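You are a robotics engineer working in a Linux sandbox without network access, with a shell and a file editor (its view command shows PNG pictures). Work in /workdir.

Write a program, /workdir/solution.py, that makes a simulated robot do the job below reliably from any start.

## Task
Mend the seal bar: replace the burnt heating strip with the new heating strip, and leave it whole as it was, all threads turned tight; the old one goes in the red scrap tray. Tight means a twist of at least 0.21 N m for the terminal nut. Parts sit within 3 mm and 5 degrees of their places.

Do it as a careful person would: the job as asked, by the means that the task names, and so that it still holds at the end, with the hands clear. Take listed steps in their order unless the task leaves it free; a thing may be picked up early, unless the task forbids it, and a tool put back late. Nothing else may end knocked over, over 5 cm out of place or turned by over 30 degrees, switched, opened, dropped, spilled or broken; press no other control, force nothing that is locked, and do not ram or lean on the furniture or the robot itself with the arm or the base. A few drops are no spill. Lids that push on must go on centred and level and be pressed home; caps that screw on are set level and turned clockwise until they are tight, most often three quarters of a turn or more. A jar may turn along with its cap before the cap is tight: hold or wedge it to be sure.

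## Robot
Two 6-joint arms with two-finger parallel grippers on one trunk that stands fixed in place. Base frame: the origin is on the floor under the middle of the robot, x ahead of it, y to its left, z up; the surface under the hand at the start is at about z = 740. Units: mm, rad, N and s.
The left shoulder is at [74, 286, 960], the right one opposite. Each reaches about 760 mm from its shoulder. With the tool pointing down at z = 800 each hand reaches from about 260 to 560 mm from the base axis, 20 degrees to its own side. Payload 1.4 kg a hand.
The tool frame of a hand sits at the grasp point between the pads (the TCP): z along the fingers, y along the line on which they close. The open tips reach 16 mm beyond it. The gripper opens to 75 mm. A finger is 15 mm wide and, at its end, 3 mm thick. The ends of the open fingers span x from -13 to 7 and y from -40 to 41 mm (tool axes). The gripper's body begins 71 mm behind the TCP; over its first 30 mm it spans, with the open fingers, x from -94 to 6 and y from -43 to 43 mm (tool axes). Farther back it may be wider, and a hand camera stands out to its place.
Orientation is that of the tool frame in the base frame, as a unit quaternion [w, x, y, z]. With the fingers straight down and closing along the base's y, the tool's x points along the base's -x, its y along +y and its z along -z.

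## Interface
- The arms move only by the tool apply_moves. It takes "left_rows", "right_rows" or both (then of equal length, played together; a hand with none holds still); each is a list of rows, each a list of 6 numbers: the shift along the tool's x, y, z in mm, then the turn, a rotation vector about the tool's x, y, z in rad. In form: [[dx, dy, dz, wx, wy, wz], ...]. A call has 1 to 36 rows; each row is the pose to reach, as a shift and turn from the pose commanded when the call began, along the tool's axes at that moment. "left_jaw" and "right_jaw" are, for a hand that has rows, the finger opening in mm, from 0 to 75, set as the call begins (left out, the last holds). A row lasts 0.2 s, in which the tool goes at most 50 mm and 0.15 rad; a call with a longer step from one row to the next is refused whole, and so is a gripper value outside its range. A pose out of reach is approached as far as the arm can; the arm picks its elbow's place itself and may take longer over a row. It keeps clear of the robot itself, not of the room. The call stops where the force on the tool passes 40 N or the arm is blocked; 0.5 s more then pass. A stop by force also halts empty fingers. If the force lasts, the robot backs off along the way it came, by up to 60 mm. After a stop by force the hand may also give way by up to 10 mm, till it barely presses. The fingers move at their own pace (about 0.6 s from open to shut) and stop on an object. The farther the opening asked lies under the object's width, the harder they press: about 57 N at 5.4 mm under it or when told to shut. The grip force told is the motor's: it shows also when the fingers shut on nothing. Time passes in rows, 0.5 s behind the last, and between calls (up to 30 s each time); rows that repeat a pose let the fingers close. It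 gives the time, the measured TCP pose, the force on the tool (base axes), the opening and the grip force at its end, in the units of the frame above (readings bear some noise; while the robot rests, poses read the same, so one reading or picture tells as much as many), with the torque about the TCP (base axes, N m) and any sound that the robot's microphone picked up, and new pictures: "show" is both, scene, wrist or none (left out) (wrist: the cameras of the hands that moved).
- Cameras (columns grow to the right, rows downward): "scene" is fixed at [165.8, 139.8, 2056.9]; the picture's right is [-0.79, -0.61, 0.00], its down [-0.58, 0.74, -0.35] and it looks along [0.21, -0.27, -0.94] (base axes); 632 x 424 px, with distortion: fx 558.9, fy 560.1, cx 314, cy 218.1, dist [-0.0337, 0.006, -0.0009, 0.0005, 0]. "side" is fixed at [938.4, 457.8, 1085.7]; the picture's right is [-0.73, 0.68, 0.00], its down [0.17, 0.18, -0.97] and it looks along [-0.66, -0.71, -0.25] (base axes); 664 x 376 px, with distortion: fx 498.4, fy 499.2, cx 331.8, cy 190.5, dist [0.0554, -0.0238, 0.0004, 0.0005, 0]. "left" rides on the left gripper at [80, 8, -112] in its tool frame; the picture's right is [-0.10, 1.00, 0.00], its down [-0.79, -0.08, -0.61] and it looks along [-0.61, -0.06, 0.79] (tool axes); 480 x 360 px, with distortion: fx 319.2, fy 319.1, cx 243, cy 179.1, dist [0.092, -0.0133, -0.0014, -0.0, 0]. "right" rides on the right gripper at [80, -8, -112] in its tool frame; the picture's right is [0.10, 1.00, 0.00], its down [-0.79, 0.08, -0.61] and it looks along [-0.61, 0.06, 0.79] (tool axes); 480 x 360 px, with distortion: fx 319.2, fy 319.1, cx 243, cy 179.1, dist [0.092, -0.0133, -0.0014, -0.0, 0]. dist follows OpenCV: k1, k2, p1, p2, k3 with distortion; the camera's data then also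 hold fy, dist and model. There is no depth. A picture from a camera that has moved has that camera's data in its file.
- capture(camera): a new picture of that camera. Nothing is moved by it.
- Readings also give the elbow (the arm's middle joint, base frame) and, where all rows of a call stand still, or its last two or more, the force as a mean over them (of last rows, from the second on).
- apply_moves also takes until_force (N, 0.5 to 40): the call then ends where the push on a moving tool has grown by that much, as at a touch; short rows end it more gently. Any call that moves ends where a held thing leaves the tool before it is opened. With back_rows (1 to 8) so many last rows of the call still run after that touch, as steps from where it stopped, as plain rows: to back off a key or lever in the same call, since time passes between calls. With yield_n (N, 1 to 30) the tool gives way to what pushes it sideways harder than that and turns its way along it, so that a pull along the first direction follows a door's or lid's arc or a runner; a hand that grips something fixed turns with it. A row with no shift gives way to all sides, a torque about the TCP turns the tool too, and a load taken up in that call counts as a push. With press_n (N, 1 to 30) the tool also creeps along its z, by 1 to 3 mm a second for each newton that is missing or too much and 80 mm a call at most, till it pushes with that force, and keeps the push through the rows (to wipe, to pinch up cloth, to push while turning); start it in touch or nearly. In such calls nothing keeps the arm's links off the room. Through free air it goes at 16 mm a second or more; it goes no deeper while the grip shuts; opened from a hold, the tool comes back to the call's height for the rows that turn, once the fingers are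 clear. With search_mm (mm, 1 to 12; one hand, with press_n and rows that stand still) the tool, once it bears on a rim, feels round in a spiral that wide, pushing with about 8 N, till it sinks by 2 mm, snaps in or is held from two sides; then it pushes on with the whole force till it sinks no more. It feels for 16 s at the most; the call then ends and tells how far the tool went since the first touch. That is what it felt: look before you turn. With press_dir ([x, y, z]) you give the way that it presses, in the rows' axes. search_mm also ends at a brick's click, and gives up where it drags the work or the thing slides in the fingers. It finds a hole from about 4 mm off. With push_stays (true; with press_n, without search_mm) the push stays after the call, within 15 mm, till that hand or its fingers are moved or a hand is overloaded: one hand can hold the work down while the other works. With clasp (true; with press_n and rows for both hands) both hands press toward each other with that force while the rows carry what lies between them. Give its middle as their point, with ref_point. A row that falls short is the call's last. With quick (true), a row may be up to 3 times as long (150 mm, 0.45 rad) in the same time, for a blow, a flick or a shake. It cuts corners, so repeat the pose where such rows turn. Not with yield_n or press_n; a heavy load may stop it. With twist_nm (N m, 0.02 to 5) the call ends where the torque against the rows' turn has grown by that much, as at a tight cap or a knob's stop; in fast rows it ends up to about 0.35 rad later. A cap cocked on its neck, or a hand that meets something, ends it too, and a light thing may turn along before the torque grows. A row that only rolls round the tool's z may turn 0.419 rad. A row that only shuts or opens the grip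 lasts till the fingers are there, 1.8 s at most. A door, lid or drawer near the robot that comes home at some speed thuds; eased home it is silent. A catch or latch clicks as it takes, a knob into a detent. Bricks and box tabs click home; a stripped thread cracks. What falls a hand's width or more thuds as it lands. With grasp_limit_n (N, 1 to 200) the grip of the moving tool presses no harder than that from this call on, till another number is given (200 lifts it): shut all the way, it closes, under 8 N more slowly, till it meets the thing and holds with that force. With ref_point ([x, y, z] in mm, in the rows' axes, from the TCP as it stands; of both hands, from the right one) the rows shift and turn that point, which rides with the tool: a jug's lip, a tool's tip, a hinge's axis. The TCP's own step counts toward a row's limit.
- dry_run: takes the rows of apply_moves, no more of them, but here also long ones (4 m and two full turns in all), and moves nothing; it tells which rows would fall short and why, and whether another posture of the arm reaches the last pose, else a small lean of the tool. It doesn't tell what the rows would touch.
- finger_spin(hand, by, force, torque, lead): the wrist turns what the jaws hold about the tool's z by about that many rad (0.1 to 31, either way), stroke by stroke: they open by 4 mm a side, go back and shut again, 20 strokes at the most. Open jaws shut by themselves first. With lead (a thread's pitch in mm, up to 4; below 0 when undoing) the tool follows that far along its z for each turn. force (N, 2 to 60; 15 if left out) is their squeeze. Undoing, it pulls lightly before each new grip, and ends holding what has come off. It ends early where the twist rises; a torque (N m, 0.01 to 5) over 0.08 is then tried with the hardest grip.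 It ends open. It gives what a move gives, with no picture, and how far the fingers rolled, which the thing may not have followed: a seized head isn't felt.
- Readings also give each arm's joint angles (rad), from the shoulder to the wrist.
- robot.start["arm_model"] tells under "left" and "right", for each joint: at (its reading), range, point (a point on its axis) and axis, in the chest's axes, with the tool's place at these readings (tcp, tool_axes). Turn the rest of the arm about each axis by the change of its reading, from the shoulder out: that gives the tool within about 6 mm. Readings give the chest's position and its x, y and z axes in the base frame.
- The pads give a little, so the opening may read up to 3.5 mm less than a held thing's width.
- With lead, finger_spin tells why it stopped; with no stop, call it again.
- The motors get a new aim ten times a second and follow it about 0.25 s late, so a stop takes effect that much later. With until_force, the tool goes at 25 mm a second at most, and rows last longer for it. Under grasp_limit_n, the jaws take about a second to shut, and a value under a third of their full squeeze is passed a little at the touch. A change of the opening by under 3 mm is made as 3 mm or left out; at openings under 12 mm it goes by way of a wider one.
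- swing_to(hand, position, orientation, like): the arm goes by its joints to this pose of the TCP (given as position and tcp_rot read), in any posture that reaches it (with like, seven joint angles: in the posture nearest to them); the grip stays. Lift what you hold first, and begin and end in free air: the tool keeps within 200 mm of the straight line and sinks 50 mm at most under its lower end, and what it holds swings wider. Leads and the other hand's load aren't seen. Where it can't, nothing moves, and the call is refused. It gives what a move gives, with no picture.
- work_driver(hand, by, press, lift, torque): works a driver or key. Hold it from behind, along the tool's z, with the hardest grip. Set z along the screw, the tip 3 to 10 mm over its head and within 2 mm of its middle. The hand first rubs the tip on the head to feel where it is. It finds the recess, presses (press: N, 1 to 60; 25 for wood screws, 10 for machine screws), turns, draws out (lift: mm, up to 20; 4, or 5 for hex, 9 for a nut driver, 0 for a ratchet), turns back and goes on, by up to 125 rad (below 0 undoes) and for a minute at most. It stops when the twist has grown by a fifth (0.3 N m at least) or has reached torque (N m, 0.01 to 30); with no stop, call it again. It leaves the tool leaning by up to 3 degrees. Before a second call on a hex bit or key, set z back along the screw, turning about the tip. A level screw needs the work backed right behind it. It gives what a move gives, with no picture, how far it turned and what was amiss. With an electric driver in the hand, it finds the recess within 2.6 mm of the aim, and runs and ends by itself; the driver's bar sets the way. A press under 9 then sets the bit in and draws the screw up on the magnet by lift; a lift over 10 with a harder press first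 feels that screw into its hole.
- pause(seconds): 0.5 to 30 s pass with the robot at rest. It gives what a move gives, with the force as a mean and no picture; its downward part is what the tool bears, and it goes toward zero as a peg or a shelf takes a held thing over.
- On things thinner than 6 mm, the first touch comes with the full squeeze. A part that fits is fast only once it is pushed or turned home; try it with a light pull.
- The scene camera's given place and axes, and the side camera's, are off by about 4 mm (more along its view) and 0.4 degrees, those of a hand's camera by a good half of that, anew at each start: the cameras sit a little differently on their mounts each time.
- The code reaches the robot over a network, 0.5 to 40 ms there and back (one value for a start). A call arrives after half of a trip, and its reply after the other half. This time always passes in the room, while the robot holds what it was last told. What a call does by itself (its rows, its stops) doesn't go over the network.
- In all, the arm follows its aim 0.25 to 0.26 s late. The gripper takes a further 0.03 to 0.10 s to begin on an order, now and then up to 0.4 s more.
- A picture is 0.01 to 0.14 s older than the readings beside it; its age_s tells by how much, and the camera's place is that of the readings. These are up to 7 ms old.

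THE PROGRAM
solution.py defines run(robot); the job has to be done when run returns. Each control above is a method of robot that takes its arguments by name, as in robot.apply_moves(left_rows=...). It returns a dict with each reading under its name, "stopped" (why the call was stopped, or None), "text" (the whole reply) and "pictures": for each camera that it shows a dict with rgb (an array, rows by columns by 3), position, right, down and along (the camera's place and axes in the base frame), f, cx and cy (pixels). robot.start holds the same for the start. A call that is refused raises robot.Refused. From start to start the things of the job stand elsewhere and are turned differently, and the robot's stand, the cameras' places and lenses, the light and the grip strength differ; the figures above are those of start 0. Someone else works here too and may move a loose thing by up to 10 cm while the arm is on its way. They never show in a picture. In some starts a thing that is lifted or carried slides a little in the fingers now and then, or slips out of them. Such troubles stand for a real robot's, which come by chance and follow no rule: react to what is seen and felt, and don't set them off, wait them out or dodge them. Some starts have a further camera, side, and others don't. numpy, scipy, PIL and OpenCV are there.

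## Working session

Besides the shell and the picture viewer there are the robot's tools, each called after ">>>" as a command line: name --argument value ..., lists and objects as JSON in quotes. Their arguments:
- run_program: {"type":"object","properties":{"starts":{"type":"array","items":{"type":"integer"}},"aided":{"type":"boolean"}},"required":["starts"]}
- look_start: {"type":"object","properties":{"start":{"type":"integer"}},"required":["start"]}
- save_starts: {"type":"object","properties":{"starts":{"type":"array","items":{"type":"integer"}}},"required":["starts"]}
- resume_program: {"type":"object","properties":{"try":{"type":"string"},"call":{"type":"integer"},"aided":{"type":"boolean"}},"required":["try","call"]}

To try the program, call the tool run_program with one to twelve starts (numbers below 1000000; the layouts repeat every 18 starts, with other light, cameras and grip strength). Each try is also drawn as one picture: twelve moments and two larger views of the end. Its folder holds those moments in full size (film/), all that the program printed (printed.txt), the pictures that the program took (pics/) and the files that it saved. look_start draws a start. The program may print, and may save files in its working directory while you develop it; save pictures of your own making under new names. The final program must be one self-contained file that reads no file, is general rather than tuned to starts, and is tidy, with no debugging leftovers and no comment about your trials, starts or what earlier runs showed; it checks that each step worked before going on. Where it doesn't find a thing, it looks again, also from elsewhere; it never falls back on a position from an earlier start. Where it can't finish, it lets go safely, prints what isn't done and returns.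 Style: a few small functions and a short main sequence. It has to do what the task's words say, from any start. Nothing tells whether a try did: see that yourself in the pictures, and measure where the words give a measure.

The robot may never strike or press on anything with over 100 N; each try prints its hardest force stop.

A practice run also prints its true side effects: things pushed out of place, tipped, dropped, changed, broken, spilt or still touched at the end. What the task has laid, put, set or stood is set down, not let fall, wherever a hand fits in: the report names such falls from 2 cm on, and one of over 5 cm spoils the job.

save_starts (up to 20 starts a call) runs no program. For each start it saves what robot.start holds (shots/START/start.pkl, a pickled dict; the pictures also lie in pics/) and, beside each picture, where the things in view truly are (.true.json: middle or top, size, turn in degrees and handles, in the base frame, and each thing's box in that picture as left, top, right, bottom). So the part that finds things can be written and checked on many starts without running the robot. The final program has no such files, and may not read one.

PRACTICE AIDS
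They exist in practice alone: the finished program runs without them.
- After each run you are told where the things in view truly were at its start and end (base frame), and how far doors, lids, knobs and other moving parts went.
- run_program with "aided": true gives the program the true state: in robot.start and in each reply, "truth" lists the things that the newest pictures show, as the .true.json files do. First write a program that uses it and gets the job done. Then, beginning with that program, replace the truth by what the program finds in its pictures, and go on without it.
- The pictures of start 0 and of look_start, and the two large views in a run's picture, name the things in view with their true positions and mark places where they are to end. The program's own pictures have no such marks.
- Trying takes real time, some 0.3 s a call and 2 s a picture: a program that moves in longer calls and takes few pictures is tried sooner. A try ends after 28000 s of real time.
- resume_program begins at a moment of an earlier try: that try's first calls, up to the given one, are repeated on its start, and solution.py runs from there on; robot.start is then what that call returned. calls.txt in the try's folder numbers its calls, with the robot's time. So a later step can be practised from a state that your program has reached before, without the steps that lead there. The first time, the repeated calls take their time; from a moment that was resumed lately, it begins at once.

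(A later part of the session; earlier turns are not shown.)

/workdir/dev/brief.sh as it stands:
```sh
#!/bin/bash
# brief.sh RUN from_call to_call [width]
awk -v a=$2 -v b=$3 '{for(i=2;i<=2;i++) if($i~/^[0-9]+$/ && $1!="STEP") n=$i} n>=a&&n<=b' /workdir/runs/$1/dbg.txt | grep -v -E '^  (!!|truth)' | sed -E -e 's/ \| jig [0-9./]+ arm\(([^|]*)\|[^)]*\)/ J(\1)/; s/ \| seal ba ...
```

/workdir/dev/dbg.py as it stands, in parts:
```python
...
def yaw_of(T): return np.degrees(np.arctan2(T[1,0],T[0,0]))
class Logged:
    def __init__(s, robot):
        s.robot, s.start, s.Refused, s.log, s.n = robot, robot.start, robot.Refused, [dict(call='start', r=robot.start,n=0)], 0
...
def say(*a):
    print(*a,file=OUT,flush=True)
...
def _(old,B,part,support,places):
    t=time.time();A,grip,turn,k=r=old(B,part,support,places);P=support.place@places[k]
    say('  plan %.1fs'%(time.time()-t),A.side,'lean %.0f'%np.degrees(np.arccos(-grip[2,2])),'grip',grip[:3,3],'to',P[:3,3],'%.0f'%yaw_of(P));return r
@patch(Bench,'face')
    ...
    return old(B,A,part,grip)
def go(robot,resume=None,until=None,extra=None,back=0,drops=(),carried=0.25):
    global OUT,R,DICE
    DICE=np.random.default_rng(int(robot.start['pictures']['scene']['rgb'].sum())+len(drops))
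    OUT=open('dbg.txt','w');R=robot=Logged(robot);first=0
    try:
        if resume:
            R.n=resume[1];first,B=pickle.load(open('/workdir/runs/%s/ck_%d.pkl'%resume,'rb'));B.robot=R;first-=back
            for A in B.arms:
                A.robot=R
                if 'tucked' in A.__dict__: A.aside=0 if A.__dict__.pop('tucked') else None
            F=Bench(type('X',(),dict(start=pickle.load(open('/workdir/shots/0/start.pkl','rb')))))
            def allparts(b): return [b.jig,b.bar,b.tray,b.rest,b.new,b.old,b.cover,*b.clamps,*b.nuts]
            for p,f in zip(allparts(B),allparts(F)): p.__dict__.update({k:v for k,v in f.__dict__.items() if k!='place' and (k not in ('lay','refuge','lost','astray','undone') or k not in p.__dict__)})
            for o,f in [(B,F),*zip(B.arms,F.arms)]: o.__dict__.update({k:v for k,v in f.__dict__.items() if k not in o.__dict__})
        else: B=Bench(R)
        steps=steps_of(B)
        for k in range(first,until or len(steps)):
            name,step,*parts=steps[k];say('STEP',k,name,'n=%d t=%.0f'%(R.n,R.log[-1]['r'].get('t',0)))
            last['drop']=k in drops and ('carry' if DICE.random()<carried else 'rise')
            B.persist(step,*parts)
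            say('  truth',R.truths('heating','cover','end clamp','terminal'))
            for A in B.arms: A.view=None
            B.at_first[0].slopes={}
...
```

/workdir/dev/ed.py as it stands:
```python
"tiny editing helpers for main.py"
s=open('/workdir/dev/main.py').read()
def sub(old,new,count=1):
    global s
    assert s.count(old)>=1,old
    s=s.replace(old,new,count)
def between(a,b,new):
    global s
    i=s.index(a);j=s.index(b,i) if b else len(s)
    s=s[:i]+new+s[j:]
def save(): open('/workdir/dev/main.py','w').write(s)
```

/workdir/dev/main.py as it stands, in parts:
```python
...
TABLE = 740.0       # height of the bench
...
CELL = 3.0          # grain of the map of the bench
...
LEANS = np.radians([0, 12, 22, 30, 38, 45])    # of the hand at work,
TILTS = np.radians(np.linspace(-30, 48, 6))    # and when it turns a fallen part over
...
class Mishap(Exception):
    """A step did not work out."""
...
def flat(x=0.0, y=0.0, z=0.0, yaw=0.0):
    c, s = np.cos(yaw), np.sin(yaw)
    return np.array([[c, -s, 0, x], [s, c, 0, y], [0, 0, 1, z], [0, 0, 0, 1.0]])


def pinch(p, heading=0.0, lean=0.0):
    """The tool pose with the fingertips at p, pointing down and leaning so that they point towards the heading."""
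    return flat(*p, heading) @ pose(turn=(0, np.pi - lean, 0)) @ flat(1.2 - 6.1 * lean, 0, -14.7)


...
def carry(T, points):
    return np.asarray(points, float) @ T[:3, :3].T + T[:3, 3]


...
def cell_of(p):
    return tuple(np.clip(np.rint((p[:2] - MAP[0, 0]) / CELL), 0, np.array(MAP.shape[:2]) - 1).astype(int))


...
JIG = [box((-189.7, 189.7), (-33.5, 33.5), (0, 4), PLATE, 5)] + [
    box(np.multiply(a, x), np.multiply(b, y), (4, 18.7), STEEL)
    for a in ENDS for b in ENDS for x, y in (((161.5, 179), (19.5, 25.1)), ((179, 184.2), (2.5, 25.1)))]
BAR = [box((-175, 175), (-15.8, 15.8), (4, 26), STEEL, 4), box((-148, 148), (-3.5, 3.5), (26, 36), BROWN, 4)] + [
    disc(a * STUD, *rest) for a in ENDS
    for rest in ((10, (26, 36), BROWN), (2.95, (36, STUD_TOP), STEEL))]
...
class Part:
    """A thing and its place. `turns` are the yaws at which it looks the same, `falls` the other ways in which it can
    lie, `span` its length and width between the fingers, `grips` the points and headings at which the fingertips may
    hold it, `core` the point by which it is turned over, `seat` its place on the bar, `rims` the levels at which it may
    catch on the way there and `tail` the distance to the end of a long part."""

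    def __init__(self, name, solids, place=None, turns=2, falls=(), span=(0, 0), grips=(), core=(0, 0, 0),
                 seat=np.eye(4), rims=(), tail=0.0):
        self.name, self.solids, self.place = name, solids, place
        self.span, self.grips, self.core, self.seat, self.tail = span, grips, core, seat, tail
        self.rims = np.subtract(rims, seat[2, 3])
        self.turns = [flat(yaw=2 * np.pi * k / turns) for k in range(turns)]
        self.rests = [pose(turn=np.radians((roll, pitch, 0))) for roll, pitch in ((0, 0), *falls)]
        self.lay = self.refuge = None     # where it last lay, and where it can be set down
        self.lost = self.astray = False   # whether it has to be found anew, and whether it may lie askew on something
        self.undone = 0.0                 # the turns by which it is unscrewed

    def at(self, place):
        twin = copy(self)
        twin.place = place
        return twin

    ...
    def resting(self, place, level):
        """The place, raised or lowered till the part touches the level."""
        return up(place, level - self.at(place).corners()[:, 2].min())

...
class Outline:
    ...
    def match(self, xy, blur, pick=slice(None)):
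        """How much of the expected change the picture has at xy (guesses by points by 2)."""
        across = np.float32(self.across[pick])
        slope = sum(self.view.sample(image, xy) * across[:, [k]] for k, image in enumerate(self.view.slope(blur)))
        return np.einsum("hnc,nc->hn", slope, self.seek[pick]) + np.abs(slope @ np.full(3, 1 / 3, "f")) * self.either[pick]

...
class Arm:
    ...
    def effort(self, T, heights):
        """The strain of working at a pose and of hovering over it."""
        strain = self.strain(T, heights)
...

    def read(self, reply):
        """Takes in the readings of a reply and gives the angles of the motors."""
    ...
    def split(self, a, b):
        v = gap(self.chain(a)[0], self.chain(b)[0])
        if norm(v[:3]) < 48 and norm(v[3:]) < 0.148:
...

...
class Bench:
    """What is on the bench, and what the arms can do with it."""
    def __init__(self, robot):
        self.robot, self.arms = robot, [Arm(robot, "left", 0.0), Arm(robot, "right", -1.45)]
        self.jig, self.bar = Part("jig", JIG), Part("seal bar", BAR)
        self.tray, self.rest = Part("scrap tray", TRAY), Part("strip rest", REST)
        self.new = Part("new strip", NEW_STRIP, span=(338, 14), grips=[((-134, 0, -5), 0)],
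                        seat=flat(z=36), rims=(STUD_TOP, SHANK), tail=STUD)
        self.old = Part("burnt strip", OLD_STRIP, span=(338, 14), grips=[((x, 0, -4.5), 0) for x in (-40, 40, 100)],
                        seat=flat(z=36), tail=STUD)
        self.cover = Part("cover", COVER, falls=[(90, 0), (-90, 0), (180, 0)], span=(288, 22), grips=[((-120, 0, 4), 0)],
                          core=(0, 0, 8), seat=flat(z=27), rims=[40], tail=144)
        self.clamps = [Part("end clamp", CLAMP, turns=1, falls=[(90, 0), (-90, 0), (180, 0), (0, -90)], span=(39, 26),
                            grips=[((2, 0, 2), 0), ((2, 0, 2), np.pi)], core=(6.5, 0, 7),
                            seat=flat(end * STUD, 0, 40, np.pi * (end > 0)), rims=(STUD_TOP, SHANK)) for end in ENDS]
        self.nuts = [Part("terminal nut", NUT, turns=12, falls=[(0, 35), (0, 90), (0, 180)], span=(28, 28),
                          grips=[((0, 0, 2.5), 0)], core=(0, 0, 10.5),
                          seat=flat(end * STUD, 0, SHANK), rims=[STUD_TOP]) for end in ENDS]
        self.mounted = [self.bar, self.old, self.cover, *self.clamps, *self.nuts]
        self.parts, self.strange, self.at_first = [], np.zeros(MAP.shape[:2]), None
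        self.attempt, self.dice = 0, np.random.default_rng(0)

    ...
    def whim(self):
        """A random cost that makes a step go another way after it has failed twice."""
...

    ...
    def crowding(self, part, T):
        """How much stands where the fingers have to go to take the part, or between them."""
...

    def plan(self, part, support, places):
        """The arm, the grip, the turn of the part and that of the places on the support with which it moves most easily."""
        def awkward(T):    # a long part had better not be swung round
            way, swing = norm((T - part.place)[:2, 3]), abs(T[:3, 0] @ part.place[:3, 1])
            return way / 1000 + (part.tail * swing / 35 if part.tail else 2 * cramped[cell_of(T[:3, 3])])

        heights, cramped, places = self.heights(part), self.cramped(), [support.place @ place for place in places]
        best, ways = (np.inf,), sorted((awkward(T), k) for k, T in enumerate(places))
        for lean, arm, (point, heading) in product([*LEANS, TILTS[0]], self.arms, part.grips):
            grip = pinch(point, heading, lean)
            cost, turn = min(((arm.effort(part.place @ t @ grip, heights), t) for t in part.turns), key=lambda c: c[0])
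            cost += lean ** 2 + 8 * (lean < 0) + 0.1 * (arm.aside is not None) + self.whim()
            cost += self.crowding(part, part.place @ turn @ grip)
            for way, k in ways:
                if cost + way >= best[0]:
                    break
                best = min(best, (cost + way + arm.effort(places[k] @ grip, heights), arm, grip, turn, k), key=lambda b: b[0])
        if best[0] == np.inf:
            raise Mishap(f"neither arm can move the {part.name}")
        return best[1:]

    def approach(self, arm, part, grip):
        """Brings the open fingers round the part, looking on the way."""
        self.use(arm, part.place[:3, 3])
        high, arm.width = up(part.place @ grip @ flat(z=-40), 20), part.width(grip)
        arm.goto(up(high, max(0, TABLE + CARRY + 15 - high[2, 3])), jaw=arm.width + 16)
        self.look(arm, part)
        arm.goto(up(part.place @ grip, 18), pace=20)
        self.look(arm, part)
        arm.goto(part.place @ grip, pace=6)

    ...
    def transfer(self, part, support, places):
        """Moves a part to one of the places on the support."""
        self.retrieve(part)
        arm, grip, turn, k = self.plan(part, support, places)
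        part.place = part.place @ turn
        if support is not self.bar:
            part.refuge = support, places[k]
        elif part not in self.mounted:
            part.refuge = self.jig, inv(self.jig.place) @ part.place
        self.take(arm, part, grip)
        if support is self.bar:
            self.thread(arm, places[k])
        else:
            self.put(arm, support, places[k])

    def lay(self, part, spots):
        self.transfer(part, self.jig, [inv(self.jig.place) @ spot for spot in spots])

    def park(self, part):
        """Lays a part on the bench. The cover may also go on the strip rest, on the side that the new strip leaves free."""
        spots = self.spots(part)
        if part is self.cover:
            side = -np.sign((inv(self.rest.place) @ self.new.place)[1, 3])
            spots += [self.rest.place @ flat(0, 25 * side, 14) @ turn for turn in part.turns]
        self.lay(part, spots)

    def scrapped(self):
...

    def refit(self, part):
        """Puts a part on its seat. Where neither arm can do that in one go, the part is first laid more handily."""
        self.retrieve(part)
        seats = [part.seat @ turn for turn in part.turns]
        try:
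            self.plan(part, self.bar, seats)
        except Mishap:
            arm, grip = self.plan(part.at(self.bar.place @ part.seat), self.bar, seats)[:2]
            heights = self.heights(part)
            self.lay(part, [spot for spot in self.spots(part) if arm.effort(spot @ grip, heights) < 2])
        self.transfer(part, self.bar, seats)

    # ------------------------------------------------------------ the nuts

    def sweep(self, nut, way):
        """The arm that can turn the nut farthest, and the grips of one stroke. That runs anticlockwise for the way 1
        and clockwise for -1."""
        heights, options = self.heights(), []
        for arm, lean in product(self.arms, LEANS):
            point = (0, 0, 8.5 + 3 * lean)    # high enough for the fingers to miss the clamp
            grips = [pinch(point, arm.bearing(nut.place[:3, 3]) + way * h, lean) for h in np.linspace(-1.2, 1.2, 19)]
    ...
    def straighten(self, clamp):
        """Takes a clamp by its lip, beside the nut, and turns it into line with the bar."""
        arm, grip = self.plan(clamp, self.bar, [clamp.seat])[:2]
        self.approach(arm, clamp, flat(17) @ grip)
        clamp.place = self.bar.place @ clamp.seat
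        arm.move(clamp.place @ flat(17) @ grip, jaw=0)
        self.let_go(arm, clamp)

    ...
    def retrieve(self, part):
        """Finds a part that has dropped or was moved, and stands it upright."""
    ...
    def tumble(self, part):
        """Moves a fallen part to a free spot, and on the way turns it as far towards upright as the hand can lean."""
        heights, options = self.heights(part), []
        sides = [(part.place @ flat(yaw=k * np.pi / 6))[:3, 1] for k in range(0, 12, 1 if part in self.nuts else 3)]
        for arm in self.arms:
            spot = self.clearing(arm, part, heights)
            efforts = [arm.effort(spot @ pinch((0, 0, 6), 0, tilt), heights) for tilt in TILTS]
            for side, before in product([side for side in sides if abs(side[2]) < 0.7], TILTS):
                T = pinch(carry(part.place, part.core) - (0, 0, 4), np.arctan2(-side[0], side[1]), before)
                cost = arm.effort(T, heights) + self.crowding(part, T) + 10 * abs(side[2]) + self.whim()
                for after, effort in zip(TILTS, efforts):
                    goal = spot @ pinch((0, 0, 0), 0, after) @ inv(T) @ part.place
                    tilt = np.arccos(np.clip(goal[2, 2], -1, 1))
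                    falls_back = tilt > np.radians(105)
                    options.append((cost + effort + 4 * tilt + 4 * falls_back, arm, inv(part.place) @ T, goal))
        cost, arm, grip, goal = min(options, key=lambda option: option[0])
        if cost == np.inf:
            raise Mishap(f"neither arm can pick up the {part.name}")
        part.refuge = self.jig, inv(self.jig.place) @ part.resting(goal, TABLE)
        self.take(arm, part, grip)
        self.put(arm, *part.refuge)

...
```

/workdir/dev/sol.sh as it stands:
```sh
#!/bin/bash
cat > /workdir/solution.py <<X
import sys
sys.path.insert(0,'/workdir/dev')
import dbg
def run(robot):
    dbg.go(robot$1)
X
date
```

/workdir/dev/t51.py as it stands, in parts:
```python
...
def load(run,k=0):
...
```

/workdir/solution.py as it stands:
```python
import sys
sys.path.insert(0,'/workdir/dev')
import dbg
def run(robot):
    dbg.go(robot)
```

```bash
cd /workdir/dev; cat > e7.py <<'E'
from ed import *
sub("else 2 * cramped[","else 3 * cramped[")
sub('''`grips` the points and headings at which the fingertips may
    hold it, `core`''','''`grips` the points and headings at which the fingertips may
    hold it, `spare` more of them that only serve off the bar, `core`''')
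between('    """A thing and its place.','    def __init__(self, name, solids','''    """A thing and its place. `turns` are the yaws at which it looks the same, `falls` the other ways in which it can
    lie, `span` its length and width between the fingers, `grips` the points and headings at which the fingertips may
    hold it, `spare` more of these that only serve off the bar, `core` the point by which it is turned over, `seat` its
    place on the bar, `rims` the levels at which it may catch on the way there and `tail` the distance to the end of a
    long part."""

''')
sub('''span=(0, 0), grips=(), core=(0, 0, 0),
                 seat=np.eye(4), rims=(), tail=0.0):''','''span=(0, 0), grips=(), spare=(), core=(0, 0, 0),
                 seat=np.eye(4), rims=(), tail=0.0):''')
sub("self.span, self.grips, self.core, self.seat, self.tail = span, grips, core, seat, tail","self.span, self.grips, self.spare, self.core, self.seat, self.tail = span, grips, spare, core, seat, tail")
sub('''grips=[((2, 0, 2), 0), ((2, 0, 2), np.pi)], core=(6.5, 0, 7),
''','''grips=[((2, 0, 2), 0), ((2, 0, 2), np.pi)], core=(6.5, 0, 7),
                            spare=[((6.5, 0, 2), np.pi / 2), ((6.5, 0, 2), -np.pi / 2)],
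''')
sub('''self.jig, self.bar = Part("jig", JIG), Part("seal bar", BAR)''','''self.top, self.jig, self.bar = Part("bench top", [], np.eye(4)), Part("jig", JIG), Part("seal bar", BAR)''')
between("    def plan(self","    def approach(",'''    def plan(self, part, support, places):
        """The easiest way to move a part to one of the places on a support: its cost, the arm, the grip, the turn of the
        part and the number of the place."""
        def awkward(T):    # a long part had better not be swung round
            way, swing = norm((T - part.place)[:2, 3]), abs(T[:3, 0] @ part.place[:3, 1])
            return way / 1000 + (part.tail * swing / 35 if part.tail else 3 * cramped[cell_of(T[:3, 3])])

        heights, cramped, places = self.heights(part), self.cramped(), [support.place @ place for place in places]
        best, ways = (np.inf,), sorted((awkward(T), k) for k, T in enumerate(places))
        grips = part.grips if support is self.bar or part in self.mounted else [*part.grips, *part.spare]
        for lean, arm, (point, heading) in product([*LEANS, TILTS[0]], self.arms, grips):
            grip = pinch(point, heading, lean)
            cost, turn = min(((arm.effort(part.place @ t @ grip, heights), t) for t in part.turns), key=lambda c: c[0])
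            cost += lean ** 2 + 8 * (lean < 0) + 0.1 * (arm.aside is not None) + self.whim()
            cost += self.crowding(part, part.place @ turn @ grip)
            for way, k in ways:
                if cost + way >= best[0]:
                    break
                best = min(best, (cost + way + arm.effort(places[k] @ grip, heights), arm, grip, turn, k), key=lambda b: b[0])
        if best[0] == np.inf:
            raise Mishap(f"neither arm can move the {part.name}")
        return best

    def cost(self, part, support, places):
        with suppress(Mishap):
            return self.plan(part, support, places)[0]
        return np.inf

''')
sub("arm, grip, turn, k = self.plan(part, support, places)","_, arm, grip, turn, k = self.plan(part, support, places)")
sub("part.refuge = self.jig, inv(self.jig.place) @ part.place","part.refuge = self.top, part.place")
between("    def lay(self","    def park(","")
sub("        self.lay(part, spots)\n","        self.transfer(part, self.top, spots)\n")
between("    def refit(self","    # ------------------------------------------------------------ the nuts",'''    def refit(self, part):
        """Puts a part on its seat. One that lies badly for that is first laid more handily."""
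        self.retrieve(part)
        seats = [part.seat @ turn for turn in part.turns]
        direct = self.cost(part, self.bar, seats)
        if direct > 7:
            least, arm, grip = self.plan(part.at(self.bar.place @ part.seat), self.bar, seats)[:3]
            heights = self.heights(part)
            spots = [spot for spot in self.spots(part) if arm.effort(spot @ grip, heights) < 2]
            if self.cost(part, self.top, spots) + least + 3 < direct:
                self.transfer(part, self.top, spots)
        self.transfer(part, self.bar, seats)

''')
sub("arm, grip = self.plan(clamp, self.bar, [clamp.seat])[:2]","arm, grip = self.plan(clamp, self.bar, [clamp.seat])[1:3]")
sub("part.refuge = self.jig, inv(self.jig.place) @ part.resting(goal, TABLE)","part.refuge = self.top, part.resting(goal, TABLE)")
save()
E
python3 e7.py
python3 - <<'E'
s=open('/workdir/dev/dbg.py').read()
s=s.replace("A,grip,turn,k=r=old(B,part,support,places)","c,A,grip,turn,k=r=old(B,part,support,places)").replace("say('  plan %.1fs'%(time.time()-t),","say('  plan %.1fs cost %.1f'%(time.time()-t,c),")
s=s.replace("""            F=Bench(type('X',(),dict(start=pickle.load(open('/workdir/shots/0/start.pkl','rb')))))
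            def allparts(b): return [b.jig,b.bar,b.tray,b.rest,b.new,b.old,b.cover,*b.clamps,*b.nuts]
            for p,f in zip(allparts(B),allparts(F)): p.__dict__.update({k:v for k,v in f.__dict__.items() if k!='place' and (k not in ('lay','refuge','lost','astray','undone') or k not in p.__dict__)})
            for o,f in [(B,F),*zip(B.arms,F.arms)]: o.__dict__.update({k:v for k,v in f.__dict__.items() if k not in o.__dict__})
""","            refresh(B)\n")
s=s.replace("def go(robot,","""def refresh(B):
    F=Bench(type('X',(),dict(start=pickle.load(open('/workdir/shots/0/start.pkl','rb')))))
    def allparts(b): return [b.jig,b.bar,b.tray,b.rest,b.new,b.old,b.cover,*b.clamps,*b.nuts]
    for p,f in zip(allparts(B),allparts(F)): p.__dict__.update({k:v for k,v in f.__dict__.items() if k!='place' and (k not in ('lay','refuge','lost','astray','undone') or k not in p.__dict__)})
    for o,f in [(B,F),*zip(B.arms,F.arms)]: o.__dict__.update({k:v for k,v in f.__dict__.items() if k not in o.__dict__})
    return B
def go(robot,""")
open('/workdir/dev/dbg.py','w').write(s)
E
cat > t68.py <<'E'
from t51 import *
import os
from multiprocessing import Pool
dbg.OUT=open('/dev/null','w');dbg.R=type('X',(),dict(n=0))
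def ck(run,k):
    for f in glob.glob(f'/workdir/runs/{run}/ck_*.pkl'):
        kk,B=pickle.load(open(f,'rb'))
        if kk==k: return refresh(B)
def two(run):
    B=ck(run,1);B.arms=ck(run,9).arms;rng=np.random.default_rng(1)
    def transfer(part,support,places):
        H=B.heights(part);c,A,g,turn,k=B.plan(part,support,places);T=part.place@turn@g;t=A.effort(T,H)+B.crowding(part,T)
        part.place=support.place@places[k];B.mounted=[p for p in B.mounted if p is not part]
        info.append((c,t,'%s%s%.0f:%.1f'%(A.side[0],'x'*int(abs(g[0,1])>.5),np.degrees(np.arcsin(-g[2,0])),c)))
    info=[];B.transfer=transfer
    for p in B.nuts+B.clamps+[B.cover]: B.park(p)
    B.old.place=B.tray.place
    B.refit(B.new);B.refit(B.cover)
    out=[run+' '+' '.join(i[2] for i in info)]
    for part in B.clamps+B.nuts:
        home=part.place;res=[];bad=[]
        H=B.heights(part);free=distance_transform_edt(H>TABLE)*CELL<12
        for t in range(200):
            a=rng.uniform(0,6.3);d=rng.uniform(50,100)*(t>0)
            P=flat(d*np.cos(a),d*np.sin(a))@home@flat(yaw=rng.uniform(-.5,.5)*(t>0))
            if not all(free[cell_of(p)] for p in carry(P,[(0,0,0),(10,0,0)])): continue
            part.place=P;info=[]
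            try:
                B.refit(part);res.append('%d'%min(9,info[0][1])+'r'*(len(info)>1))
                if info[0][0]>8: bad.append('(%d %d %d)'%(*P[:2,3],yaw_of(P))+'>'.join(i[2] for i in info))
            except Mishap: res.append('X');bad.append('(%d %d %d)X'%(*P[:2,3],yaw_of(P)))
            if len(res)>=(12 if part in B.clamps else 5): break
        out.append('  %s %s %4.0f %s %s'%(part.name[-4:],home[:2,3].round(),yaw_of(home),''.join(res),' '.join(bad)))
        part.place=B.bar.place@part.seat;B.mounted.append(part)
    return '\n'.join(out)
if __name__=='__main__':
    with Pool(2) as p:
        for o in p.imap(two,[os.path.basename(d) for d in sorted(glob.glob('/workdir/runs/%s_*'%sys.argv[1]))]): print(o,flush=True)
E
OMP_NUM_THREADS=1 OPENBLAS_NUM_THREADS=1 timeout 570 python3 t68.py 044 | cut -c1-200
```

```text
044_start140 r38:1.0 r0:0.6 r38:1.2 r0:0.7 r22:5.9 r0:0.7 r0:0.7
  lamp [510. 140.] -135 00r2r7r006007r00 (466 218 -146)lx0:8.6>r38:1.7 (594 120 -132)l38:11.3 (585 171 -114)l22:8.6>r38:2.0
  lamp [ 330. -340.]  -23 000000000000 
   nut [ 390. -250.]   23 00000 
   nut [ 330. -280.]    0 00000 
044_start141 r38:0.8 r0:0.2 r38:1.0 r0:0.5 r22:6.2 r12:1.1 r0:0.9
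  lamp [ 390. -400.]  158 0000001000r00 
  lamp [ 360. -460.]  -23 000000000000 
   nut [ 480. -280.]   23 00000 
   nut [ 420. -340.]    0 00000 
044_start142 r22:1.1 r0:0.9 r12:1.5 r12:3.3 r0:6.3 r0:1.1 r0:0.8
  lamp [ 270. -430.]  112 0005r09r79r0600 (215 -414 106)rx-30:15.2>r12:0.7 (214 -436 119)rx-30:20.6>r12:0.7 (284 -509 136)r12:8.1 (217 -465 131)rx-30:19.9>r12:0.7
  lamp [ 240. -550.]  -90 00r684r0r0r0r0r0r89 (257 -469 -72)r12:10.1 (284 -632 -80)r12:11.7 (295 -609 -72)r12:11.6 (197 -485 -107)r0:14.2
   nut [540. -40.]   23 00000 
   nut [ 330. -400.]   23 00000 
044_start143 r22:1.0 r0:0.7 r22:1.2 r0:0.8 r0:5.9 r0:0.5 r0:0.4
  lamp [ 330. -550.]  135 000000000330 
  lamp [ 270. -490.]  -67 020000000000 
   nut [ 330. -490.]  -45 00000 
   nut [ 330. -430.]  -45 00000 
044_start144 r30:1.2 r0:0.6 r30:1.6 r0:1.1 r0:9.6 r0:0.5 r0:4.1
  lamp [ 330. -490.]  135 000r0000r0r0000 
  lamp [ 270. -430.]  -67 00000009r09r5r9r (227 -365 -84)rx-30:32.3>r0:0.8 (196 -390 -70)rx-30:23.5>r0:0.8 (221 -375 -75)rx-30:29.2>r0:0.8
   nut [ 390. -400.]  -45 00000 
   nut [ 330. -430.]    0 00000 
044_start145 l30:1.3 r0:0.8 r38:1.6 r0:0.9 r22:5.9 r0:0.6 r0:0.7
  lamp [ 360. -370.]  158 00020r0100r030r 
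  lamp [ 330. -430.]  -45 000000000000 
   nut [540. 170.]   23 00400 
   nut [ 330. -490.]  -45 00000 
044_start147 r30:1.0 r0:1.0 r30:1.3 r0:1.2 r0:9.8 r0:1.1 r0:4.3
  lamp [480.  50.] -135 005900901950 (425 65 -140)r22:10.2 (564 30 -132)r38:11.3 (555 81 -114)r45:16.8
  lamp [ 270. -550.]  -67 000r0r0r000r00r0r0 
   nut [510. -10.]   23 00000 
   nut [ 270. -490.]  -67 00001 
044_start149 r0:0.3 l0:0.6 r0:0.5 l0:1.0 r30:5.9 r12:0.5 r30:0.8
  lamp [ 360. -130.]   23 0000000r20070 
  lamp [360. 350.]   23 003r0r00r0300r0r0 
   nut [ 420. -130.]   23 00000 
   nut [420. 350.]    0 00000 
044_start150 r45:1.4 r0:0.3 r45:1.6 r0:0.5 r22:5.8 r0:0.5 r0:0.6
  lamp [ 420. -490.]  158 00000r00r0r000r0r 
  lamp [ 360. -400.]  -23 0000r000000r10 
   nut [ 420. -430.]  -23 00000 
   nut [ 360. -340.]    0 00007 
044_start154 r0:0.3 l0:0.2 r0:0.7 l0:0.5 l22:6.0 l0:0.6 l12:0.9
  lamp [ 480. -250.]    0 000000000303 
  lamp [360. 200.]  -23 000000000010 
   nut [ 420. -280.]    0 00000 
   nut [420. 200.]  -23 00000 
044_start156 r12:0.3 l12:0.7 r12:0.8 l12:1.1 r22:9.0 l38:2.3 r22:4.0
  lamp [ 540. -280.]    0 000000000000 
  lamp [510. 230.]    0 00r0080304103 (512 318 -16)l12:9.3
   nut [ 480. -280.]    0 00000 
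   nut [420. 170.]  -23 00007 (367 232 -29)l0:8.6
044_start157 r30:1.1 r12:0.7 r30:1.1 r0:0.9 r22:5.7 r0:0.4 r0:0.4
  lamp [510.  50.] -135 00r7r0r005052r50 (466 128 -146)lx0:9.1>r30:1.6
  lamp [ 300. -370.]  -45 0000000036r10 (226 -330 -47)r-30:12.7
   nut [ 360. -370.]  -23 00000 
   nut [ 330. -430.]  -23 00000 
```

```bash
cd /workdir/dev; python3 - <<'E'
from ed import *
sub("[*LEANS, TILTS[0]]","[*LEANS, *TILTS[:2]]")
save()
E
./sol.sh ",resume=('044_start147',283),until=11"
```

```text
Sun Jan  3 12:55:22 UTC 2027
```

>>> resume_program --try "044_start147" --call 283 --aided true

```text
start 147: the program crashed; ended at 693 s after 0 calls; force stops 0; side effects: none; picture: runs/045_start147/film.png
truly, at the start (base frame, mm): new heating strip middle [423.0, -275.0, 756.0], turned -139.0 degrees; non-stick cover middle [368.0, -206.0, 775.0], turned -135.0 degrees; end clamp middle [475.0, -99.0, 787.0], turned -135.0 degrees; end clamp middle [262.0, -312.0, 787.0], turned 45.0 degrees; terminal nut middle [480.0, -94.0, 802.0], turned -135.0 degrees; terminal nut middle [257.0, -318.0, 802.0], turned -135.0 degrees; burnt heating strip middle [368.0, -206.0, 778.0], turned -135.0 degrees; scrap top [294.0, -117.0, 744.0], turned -142.0 degrees; seal bar middle [368.0, -206.0, 775.0], turned -135.0 degrees; red scrap tray middle [294.0, -117.0, 752.0], turned -142.0 degrees; strip rest middle [440.0, -294.0, 747.0], turned -139.0 degrees; leaflet middle [584.0, -421.0, 873.0], turned -137.0 degrees; figure six type block middle [10.0, -503.0, 761.0], turned -135.0 degrees; figure eight type block middle [57.0, -549.0, 761.0], turned -135.0 degrees; figure seven type block middle [104.0, -596.0, 761.0], turned -135.0 degrees; type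 tray middle [16.0, -544.0, 746.0], turned -135.0 degrees
truly, at the end (base frame, mm): new heating strip middle [369.0, -205.0, 778.0], turned -135.0 degrees; non-stick cover middle [369.0, -207.0, 775.0], turned -135.0 degrees; end clamp middle [476.0, -99.0, 787.0], turned -135.0 degrees; end clamp middle [277.0, -527.0, 747.0], turned -67.0 degrees; terminal nut middle [515.0, -14.0, 748.0], turned 166.0 degrees; terminal nut middle [274.0, -459.0, 748.0], turned 136.0 degrees; burnt heating strip middle [295.0, -117.0, 746.0], turned -142.0 degrees; scrap top [292.0, -115.0, 744.0], turned -142.0 degrees; seal bar middle [368.0, -205.0, 775.0], turned -135.0 degrees; red scrap tray middle [292.0, -115.0, 752.0], turned -142.0 degrees; strip rest middle [440.0, -294.0, 747.0], turned -139.0 degrees; leaflet middle [584.0, -421.0, 873.0], turned -137.0 degrees
Traceback (most recent call last):
  File "solution.py", line 5, in run
    dbg.go(robot,resume=('044_start147',283),until=11)
    ~~~~~~^^^^^^^^^^^^^^^^^^^^^^^^^^^^^^^^^^^^^^^^^^^^
  File "/workdir/dev/dbg.py", line 152, in go
    DICE=np.random.default_rng(int(robot.start['pictures']['scene']['rgb'].sum())+len(drops))
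                                   ~~~~~~~~~~~~~~~~~~~~~~~^^^^^^^^^
KeyError: 'scene'
```

```bash
cd /workdir/dev; sed -i "s/int(robot.start\['pictures'\]\['scene'\]\['rgb'\].sum())+len(drops)/int(sum(p['rgb'].sum() for p in robot.start.get('pictures',{}).values()))+len(drops)/" dbg.py; grep -n "DICE=" dbg.py
```

```text
152:    DICE=np.random.default_rng(int(sum(p['rgb'].sum() for p in robot.start.get('pictures',{}).values()))+len(drops))
```

>>> resume_program --try "044_start147" --call 283 --aided true

```text
start 147: the program ran to its end; ended at 845 s after 73 calls; force stops 0; side effects: none; picture: runs/046_start147/film.png
truly, at the start (base frame, mm): new heating strip middle [423.0, -275.0, 756.0], turned -139.0 degrees; non-stick cover middle [368.0, -206.0, 775.0], turned -135.0 degrees; end clamp middle [475.0, -99.0, 787.0], turned -135.0 degrees; end clamp middle [262.0, -312.0, 787.0], turned 45.0 degrees; terminal nut middle [480.0, -94.0, 802.0], turned -135.0 degrees; terminal nut middle [257.0, -318.0, 802.0], turned -135.0 degrees; burnt heating strip middle [368.0, -206.0, 778.0], turned -135.0 degrees; scrap top [294.0, -117.0, 744.0], turned -142.0 degrees; seal bar middle [368.0, -206.0, 775.0], turned -135.0 degrees; red scrap tray middle [294.0, -117.0, 752.0], turned -142.0 degrees; strip rest middle [440.0, -294.0, 747.0], turned -139.0 degrees; leaflet middle [584.0, -421.0, 873.0], turned -137.0 degrees; figure six type block middle [10.0, -503.0, 761.0], turned -135.0 degrees; figure eight type block middle [57.0, -549.0, 761.0], turned -135.0 degrees; figure seven type block middle [104.0, -596.0, 761.0], turned -135.0 degrees; type tray middle [16.0, -544.0, 746.0], turned -135.0 degrees
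truly, at the end (base frame, mm): new heating strip middle [368.0, -206.0, 778.0], turned -135.0 degrees; non-stick cover middle [368.0, -207.0, 775.0], turned -135.0 degrees; end clamp middle [475.0, -99.0, 787.0], turned -135.0 degrees; end clamp middle [261.0, -312.0, 787.0], turned 45.0 degrees; terminal nut middle [515.0, -14.0, 748.0], turned 166.0 degrees; terminal nut middle [274.0, -459.0, 748.0], turned 136.0 degrees; burnt heating strip middle [295.0, -117.0, 746.0], turned -142.0 degrees; scrap top [292.0, -115.0, 744.0], turned -142.0 degrees; figure eight type block middle [57.0, -549.0, 761.0], turned -135.0 degrees; figure six type block middle [10.0, -503.0, 761.0], turned -135.0 degrees; figure seven type block middle [104.0, -596.0, 761.0], turned -135.0 degrees; figure two type block middle [22.0, -585.0, 761.0], turned -135.0 degrees; slash type block middle [-25.0, -538.0, 761.0], turned -135.0 degrees; type tray middle [16.0, -544.0, 746.0], turned -135.0 degrees; figure four type block middle [68.0, -631.0, 761.0], turned -135.0 degrees; slash type block middle [-72.0, -491.0, 761.0], turned -135.0 degrees
the end clamp is not seen at its place
```

```bash
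cd /workdir; dev/brief.sh 046_start147 0 999 190
```

```text
STEP 10 put a clamp back n=283 t=694
 plan 0.2s cost 1.7 right lean 0 grip [ 0.8 0. 16.7] to [ 253.8 -316.7 780. ] 45
 plan 0.2s cost 1.7 right lean 0 grip [ 0.8 0. 16.7] to [ 253.8 -316.7 780. ] 45
 look 286 | end clamp 0.75 -0.1 0.7 0.0 -0.1°
 MISHAP 288 the end clamp is not seen at its place pin<look<approach
 look 288 
 move 289 r F [-1. 1. 1.3] M 0.03 jaw 45.2
 changes 292 end clamp 0.85 [ 195. -496.] 99 | 0.65 [ 192. -466.] -87 | 0.47 [ 195. -526.] 92 | 0.45 [ 165. -487.] 6
 look 295 | jig 0.08/0.09/0.10 unclear
 pin 295 | end clamp 0.84 0.3 0.0 0.0 -0.1° [ 194.1 -490.7 740. ] yaw -83 z-axis [ 0 0 100] {U84 L52 R48 D69 E33} [([476,-99,787],-135,0),([195,-497,747],-83,0)]
 look 298 | jig 0.16/0.14/0.19 unclear
 pin 298 | end clamp 0.84 0.5 0.1 0.0 -0.0° [ 194. -491.1 740. ] yaw -83 z-axis [ 0 0 100] {U84 L49 R46 D69 E30} [([476,-99,787],-135,0),([195,-497,747],-83,0)]
 plan 0.2s cost 28.4 right lean 14 grip [ 3. 0. 16.9] to [ 253.8 -316.7 780. ] 45
 plan 0.2s cost 1.7 right lean 0 grip [ 0.8 0. 16.7] to [ 253.8 -316.7 780. ] 45
 plan 0.6s cost 9.8 right lean 14 grip [ 6.5 1. 16.9] to [ 270. -550. 740.] -158
 plan 0.6s cost 9.8 right lean 14 grip [ 6.5 1. 16.9] to [ 270. -550. 740.] -158
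 look 300 J(0.1 -0.8 0.2)| end clamp 0.71 -3.2 0.0 0.0 -0.2°
 look 302 J(0.6 0.4 0.1) | end clamp 0.79 0.1 0.3 0.0 0.2°
 move 303 r (0.1 -0.1 1.2|-0.0 0.2 -0.3) F [1.1 0.4 4.1] M -0.04 jaw 55.4
 move 304 r F [-0.1 0.5 1.8] M 0.00 jaw 37.8
 move 305 r (0.5 -1.1 0.1|-0.0 0.1 -0) F [-0.2 -0.3 -1.2] M 0.03 jaw 37.8
 look 306 J(-0.1 -0.0 0)| load 0.74(-1.0 0.0 0.3|0.0 -0.0 -0)
 look 309 | load 0.77(-0.9 0.1 0.2|0.0 0.0 -0)
 move 311 r (-0.4 0.6 4.0|0.3 0.2 0.1) F [-0.5 -1.9 5.5] M -0.04 jaw 37.8
 look 314 | end clamp 0.70 -0.4 0.5 0.0 0.2°
 plan 0.3s cost 2.3 right lean 0 grip [ 0.8 0. 16.7] to [ 254.1 -316.4 780. ] 45
 look 317 | end clamp 0.73 -0.5 1.2 0.0 -0.2°
 look 319 | end clamp 0.76 -0.1 -0.6 0.0 0.0°
 move 320 r (-1.4 2.1 0.5|0.5 0.3 -0.1) F [-0.9 2.5 3.3] M -0.03 jaw 42.1
 move 321 r F [-0.6 1.5 2.9] M -0.02 jaw 25.4
 move 322 r (0.7 -1.3 0.0|-0.1 -0.0 0) F [-0.1 -0.5 -0.7] M -0.01 jaw 25.4
 look 323 | load 0.82(-0.3 -0.0 0.4|-0.0 0.1 0)
 look 325 J(0.0 -0.5 -0)| load 0.76(-0.4 0.0 0.5|0.0 0.2 0) at [-156.5 -1. 96.1]
 look 327 J(-0.1 0.3 -0.1)| load 0.71(-0.3 0.0 0.4|0.0 0.1 0) at [-159.5 1.4 72.9]
 at [ 0.6 6.9 -0.5] 
 at [ 0.7 -1. -6.7] 
 at [ 0.7 -0.6 -0.1] 
 at [ 0.8 0.7 -0.1] 
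 at [ 1.1 -1.1 0.2] 
 at [ 2.2 1.1 -0.1] 
 at [ 0.4 -0.9 -0.4] 
 at [ 2.5 -0.7 -0.1] 
 at [ 0.4 0.5 -0.3] 
 at [ 0.1 -1.4 -0.3] 
 at [ 3.1 0.9 -0.2] 
 at [ 0. -1.2 -0.3] 
 at [ 1.3 -1.4 -0.4] 
 at [ 2.3 0.9 -0.4] 
 at [-0.1 -1.1 -0.4] 
 at [ 2.1 -0.4 -0.4] 
 at [ 0.3 1.1 -0.4] 
 at [-0.3 -1.6 -0.4] 
 at [ 2.1 0.7 -0.4] 
 at [ 0. -1. -0.4] 
 at [ 2.3 -1. -0.4] 
 at [ 0.9 0.6 -6.7] 
 move 350 r (3.6 -0.4 2.7|0.0 -0.3 0.2) F [0.4 1.1 7.2] M -0.01 jaw 25.4
 held 351 | load 0.69(-0.4 -0.0 0.3|-0.0 0.2 0.1)
 at [ 0.5 0.8 -0.6] 
 look 354 J(0.2 0.2 -0.1)| end clamp 0.80 0.1 0.1 0.0 0.0°
DONE
```

```bash
cd /workdir/dev; cat > t69.py <<'E'
import sys,glob,re,numpy as np
for d in sorted(glob.glob('/workdir/runs/%s_*'%sys.argv[1])):
    txt=open(d+'/dbg.txt').read();o=[]
    for blk in txt.split('STEP ')[1:]:
        k=int(blk.split()[0])
        if k not in (7,8,9,10,11,13): continue
        for m in re.finditer(r'((?:    at .*\n){2,})',blk):
            v=np.array([[float(x) for x in re.match(r'\s+at \[([^\]]*)\]',l).group(1).split()] for l in m.group(1).splitlines()])
            s=np.flatnonzero(v[1:,2]<-3.4)+1
            o.append('s%d(%+.0f):%s'%(k,v[0,2],'/'.join(map(str,np.diff(np.r_[0,s])))))
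    print(d[-3:],' '.join('%-14s'%x for x in o))
E
python3 t69.py 044; grep -h -A8 "^STEP 9" ../runs/044_start145/dbg.txt | cut -c1-220
```

```text
140 s7(-2):1/1     s8(-2):1       s9(-1):1/2     s10(-1):4/1    s11(+0):1      s13(-1):1     
141 s7(-2):1/1     s8(-3):1       s9(-0):1/5     s10(-1):2/4    s11(-1):1      s13(-1):7     
142 s7(-2):1/1     s8(-2):1       s8(-1):1       s9(-2):3/1     s10(-2):1/2    s11(-1):2      s13(-3):1     
143 s7(-1):1/1     s8(-1):1       s9(-0):6/1     s10(-1):1/1    s11(+0):1      s13(-1):2     
144 s7(-3):1/1     s8(-3):1       s9(-0):3/4     s10(-2):2/6    s11(-2):3      s13(-1):2     
145 s7(-2):1/1     s8(-1):1       s9(+3):1/12    s9(-1):6/1     s10(-3):1/1    s11(-1):1      s13(-1):1     
147 s7(-0):1/1     s8(+1):1       s9(+0):9/3    
149 s7(-1):1/1     s8(-0):1       s9(-1):1/2     s10(-3):1/6    s11(-3):1      s13(-3):9     
150 s7(-3):1/1     s8(-2):1       s9(-4):3/2     s10(-4):4/3    s11(-1):1      s13(-1):2     
154 s7(-2):1/1     s8(-1):1       s9(-3):1/3     s10(-4):4/6    s11(-2):3      s13(-4):3     
156 s7(+0):1/1     s8(-2):1       s9(-4):7/6     s10(-2):1/1    s11(-3):4      s13(-7):5     
157 s7(-2):1/1     s8(-3):1       s9(+0):4/14    s10(-2):1/2    s11(+0):1      s13(-1):2     
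STEP 9 put a clamp back n=275 t=0
  plan 0.4s right lean 45 grip [ 9.9 -0.  14.9] to [551.   46.9 780. ] -135
  plan 0.4s right lean 45 grip [ 9.9 -0.  14.9] to [551.   46.9 780. ] -135
  look 277  | jig 0.73/0.75/0.75 arm(0.4 0.2 0.9|0.1 -0.1 -0.0) | end clamp 0.71 -1.0 -0.1 0.0 0.4°
  look 279  | end clamp 0.77 1.8 1.5 0.0 -0.1°
    move 280 r (0.4 -1.8 0.6|0.2 -0.0 -0.3) F [-7.2 -1.6  2.8] M 0.04 jaw 42.0
    move 281 r  F [-3.2 -1.4  0.6] M 0.01 jaw 25.5
    move 282 r (1.2 -2.5 -0.8|0.1 0.3 -0.1) F [ 0.3  1.  -1.9] M 0.02 jaw 25.5
  look 283  | load 0.75(-0.8 0.1 0.1|0.0 0.3 0.0)
```

```bash
cd /workdir/dev; cp main.py main_047.py; ./sol.sh
```

```text
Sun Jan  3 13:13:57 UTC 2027
```

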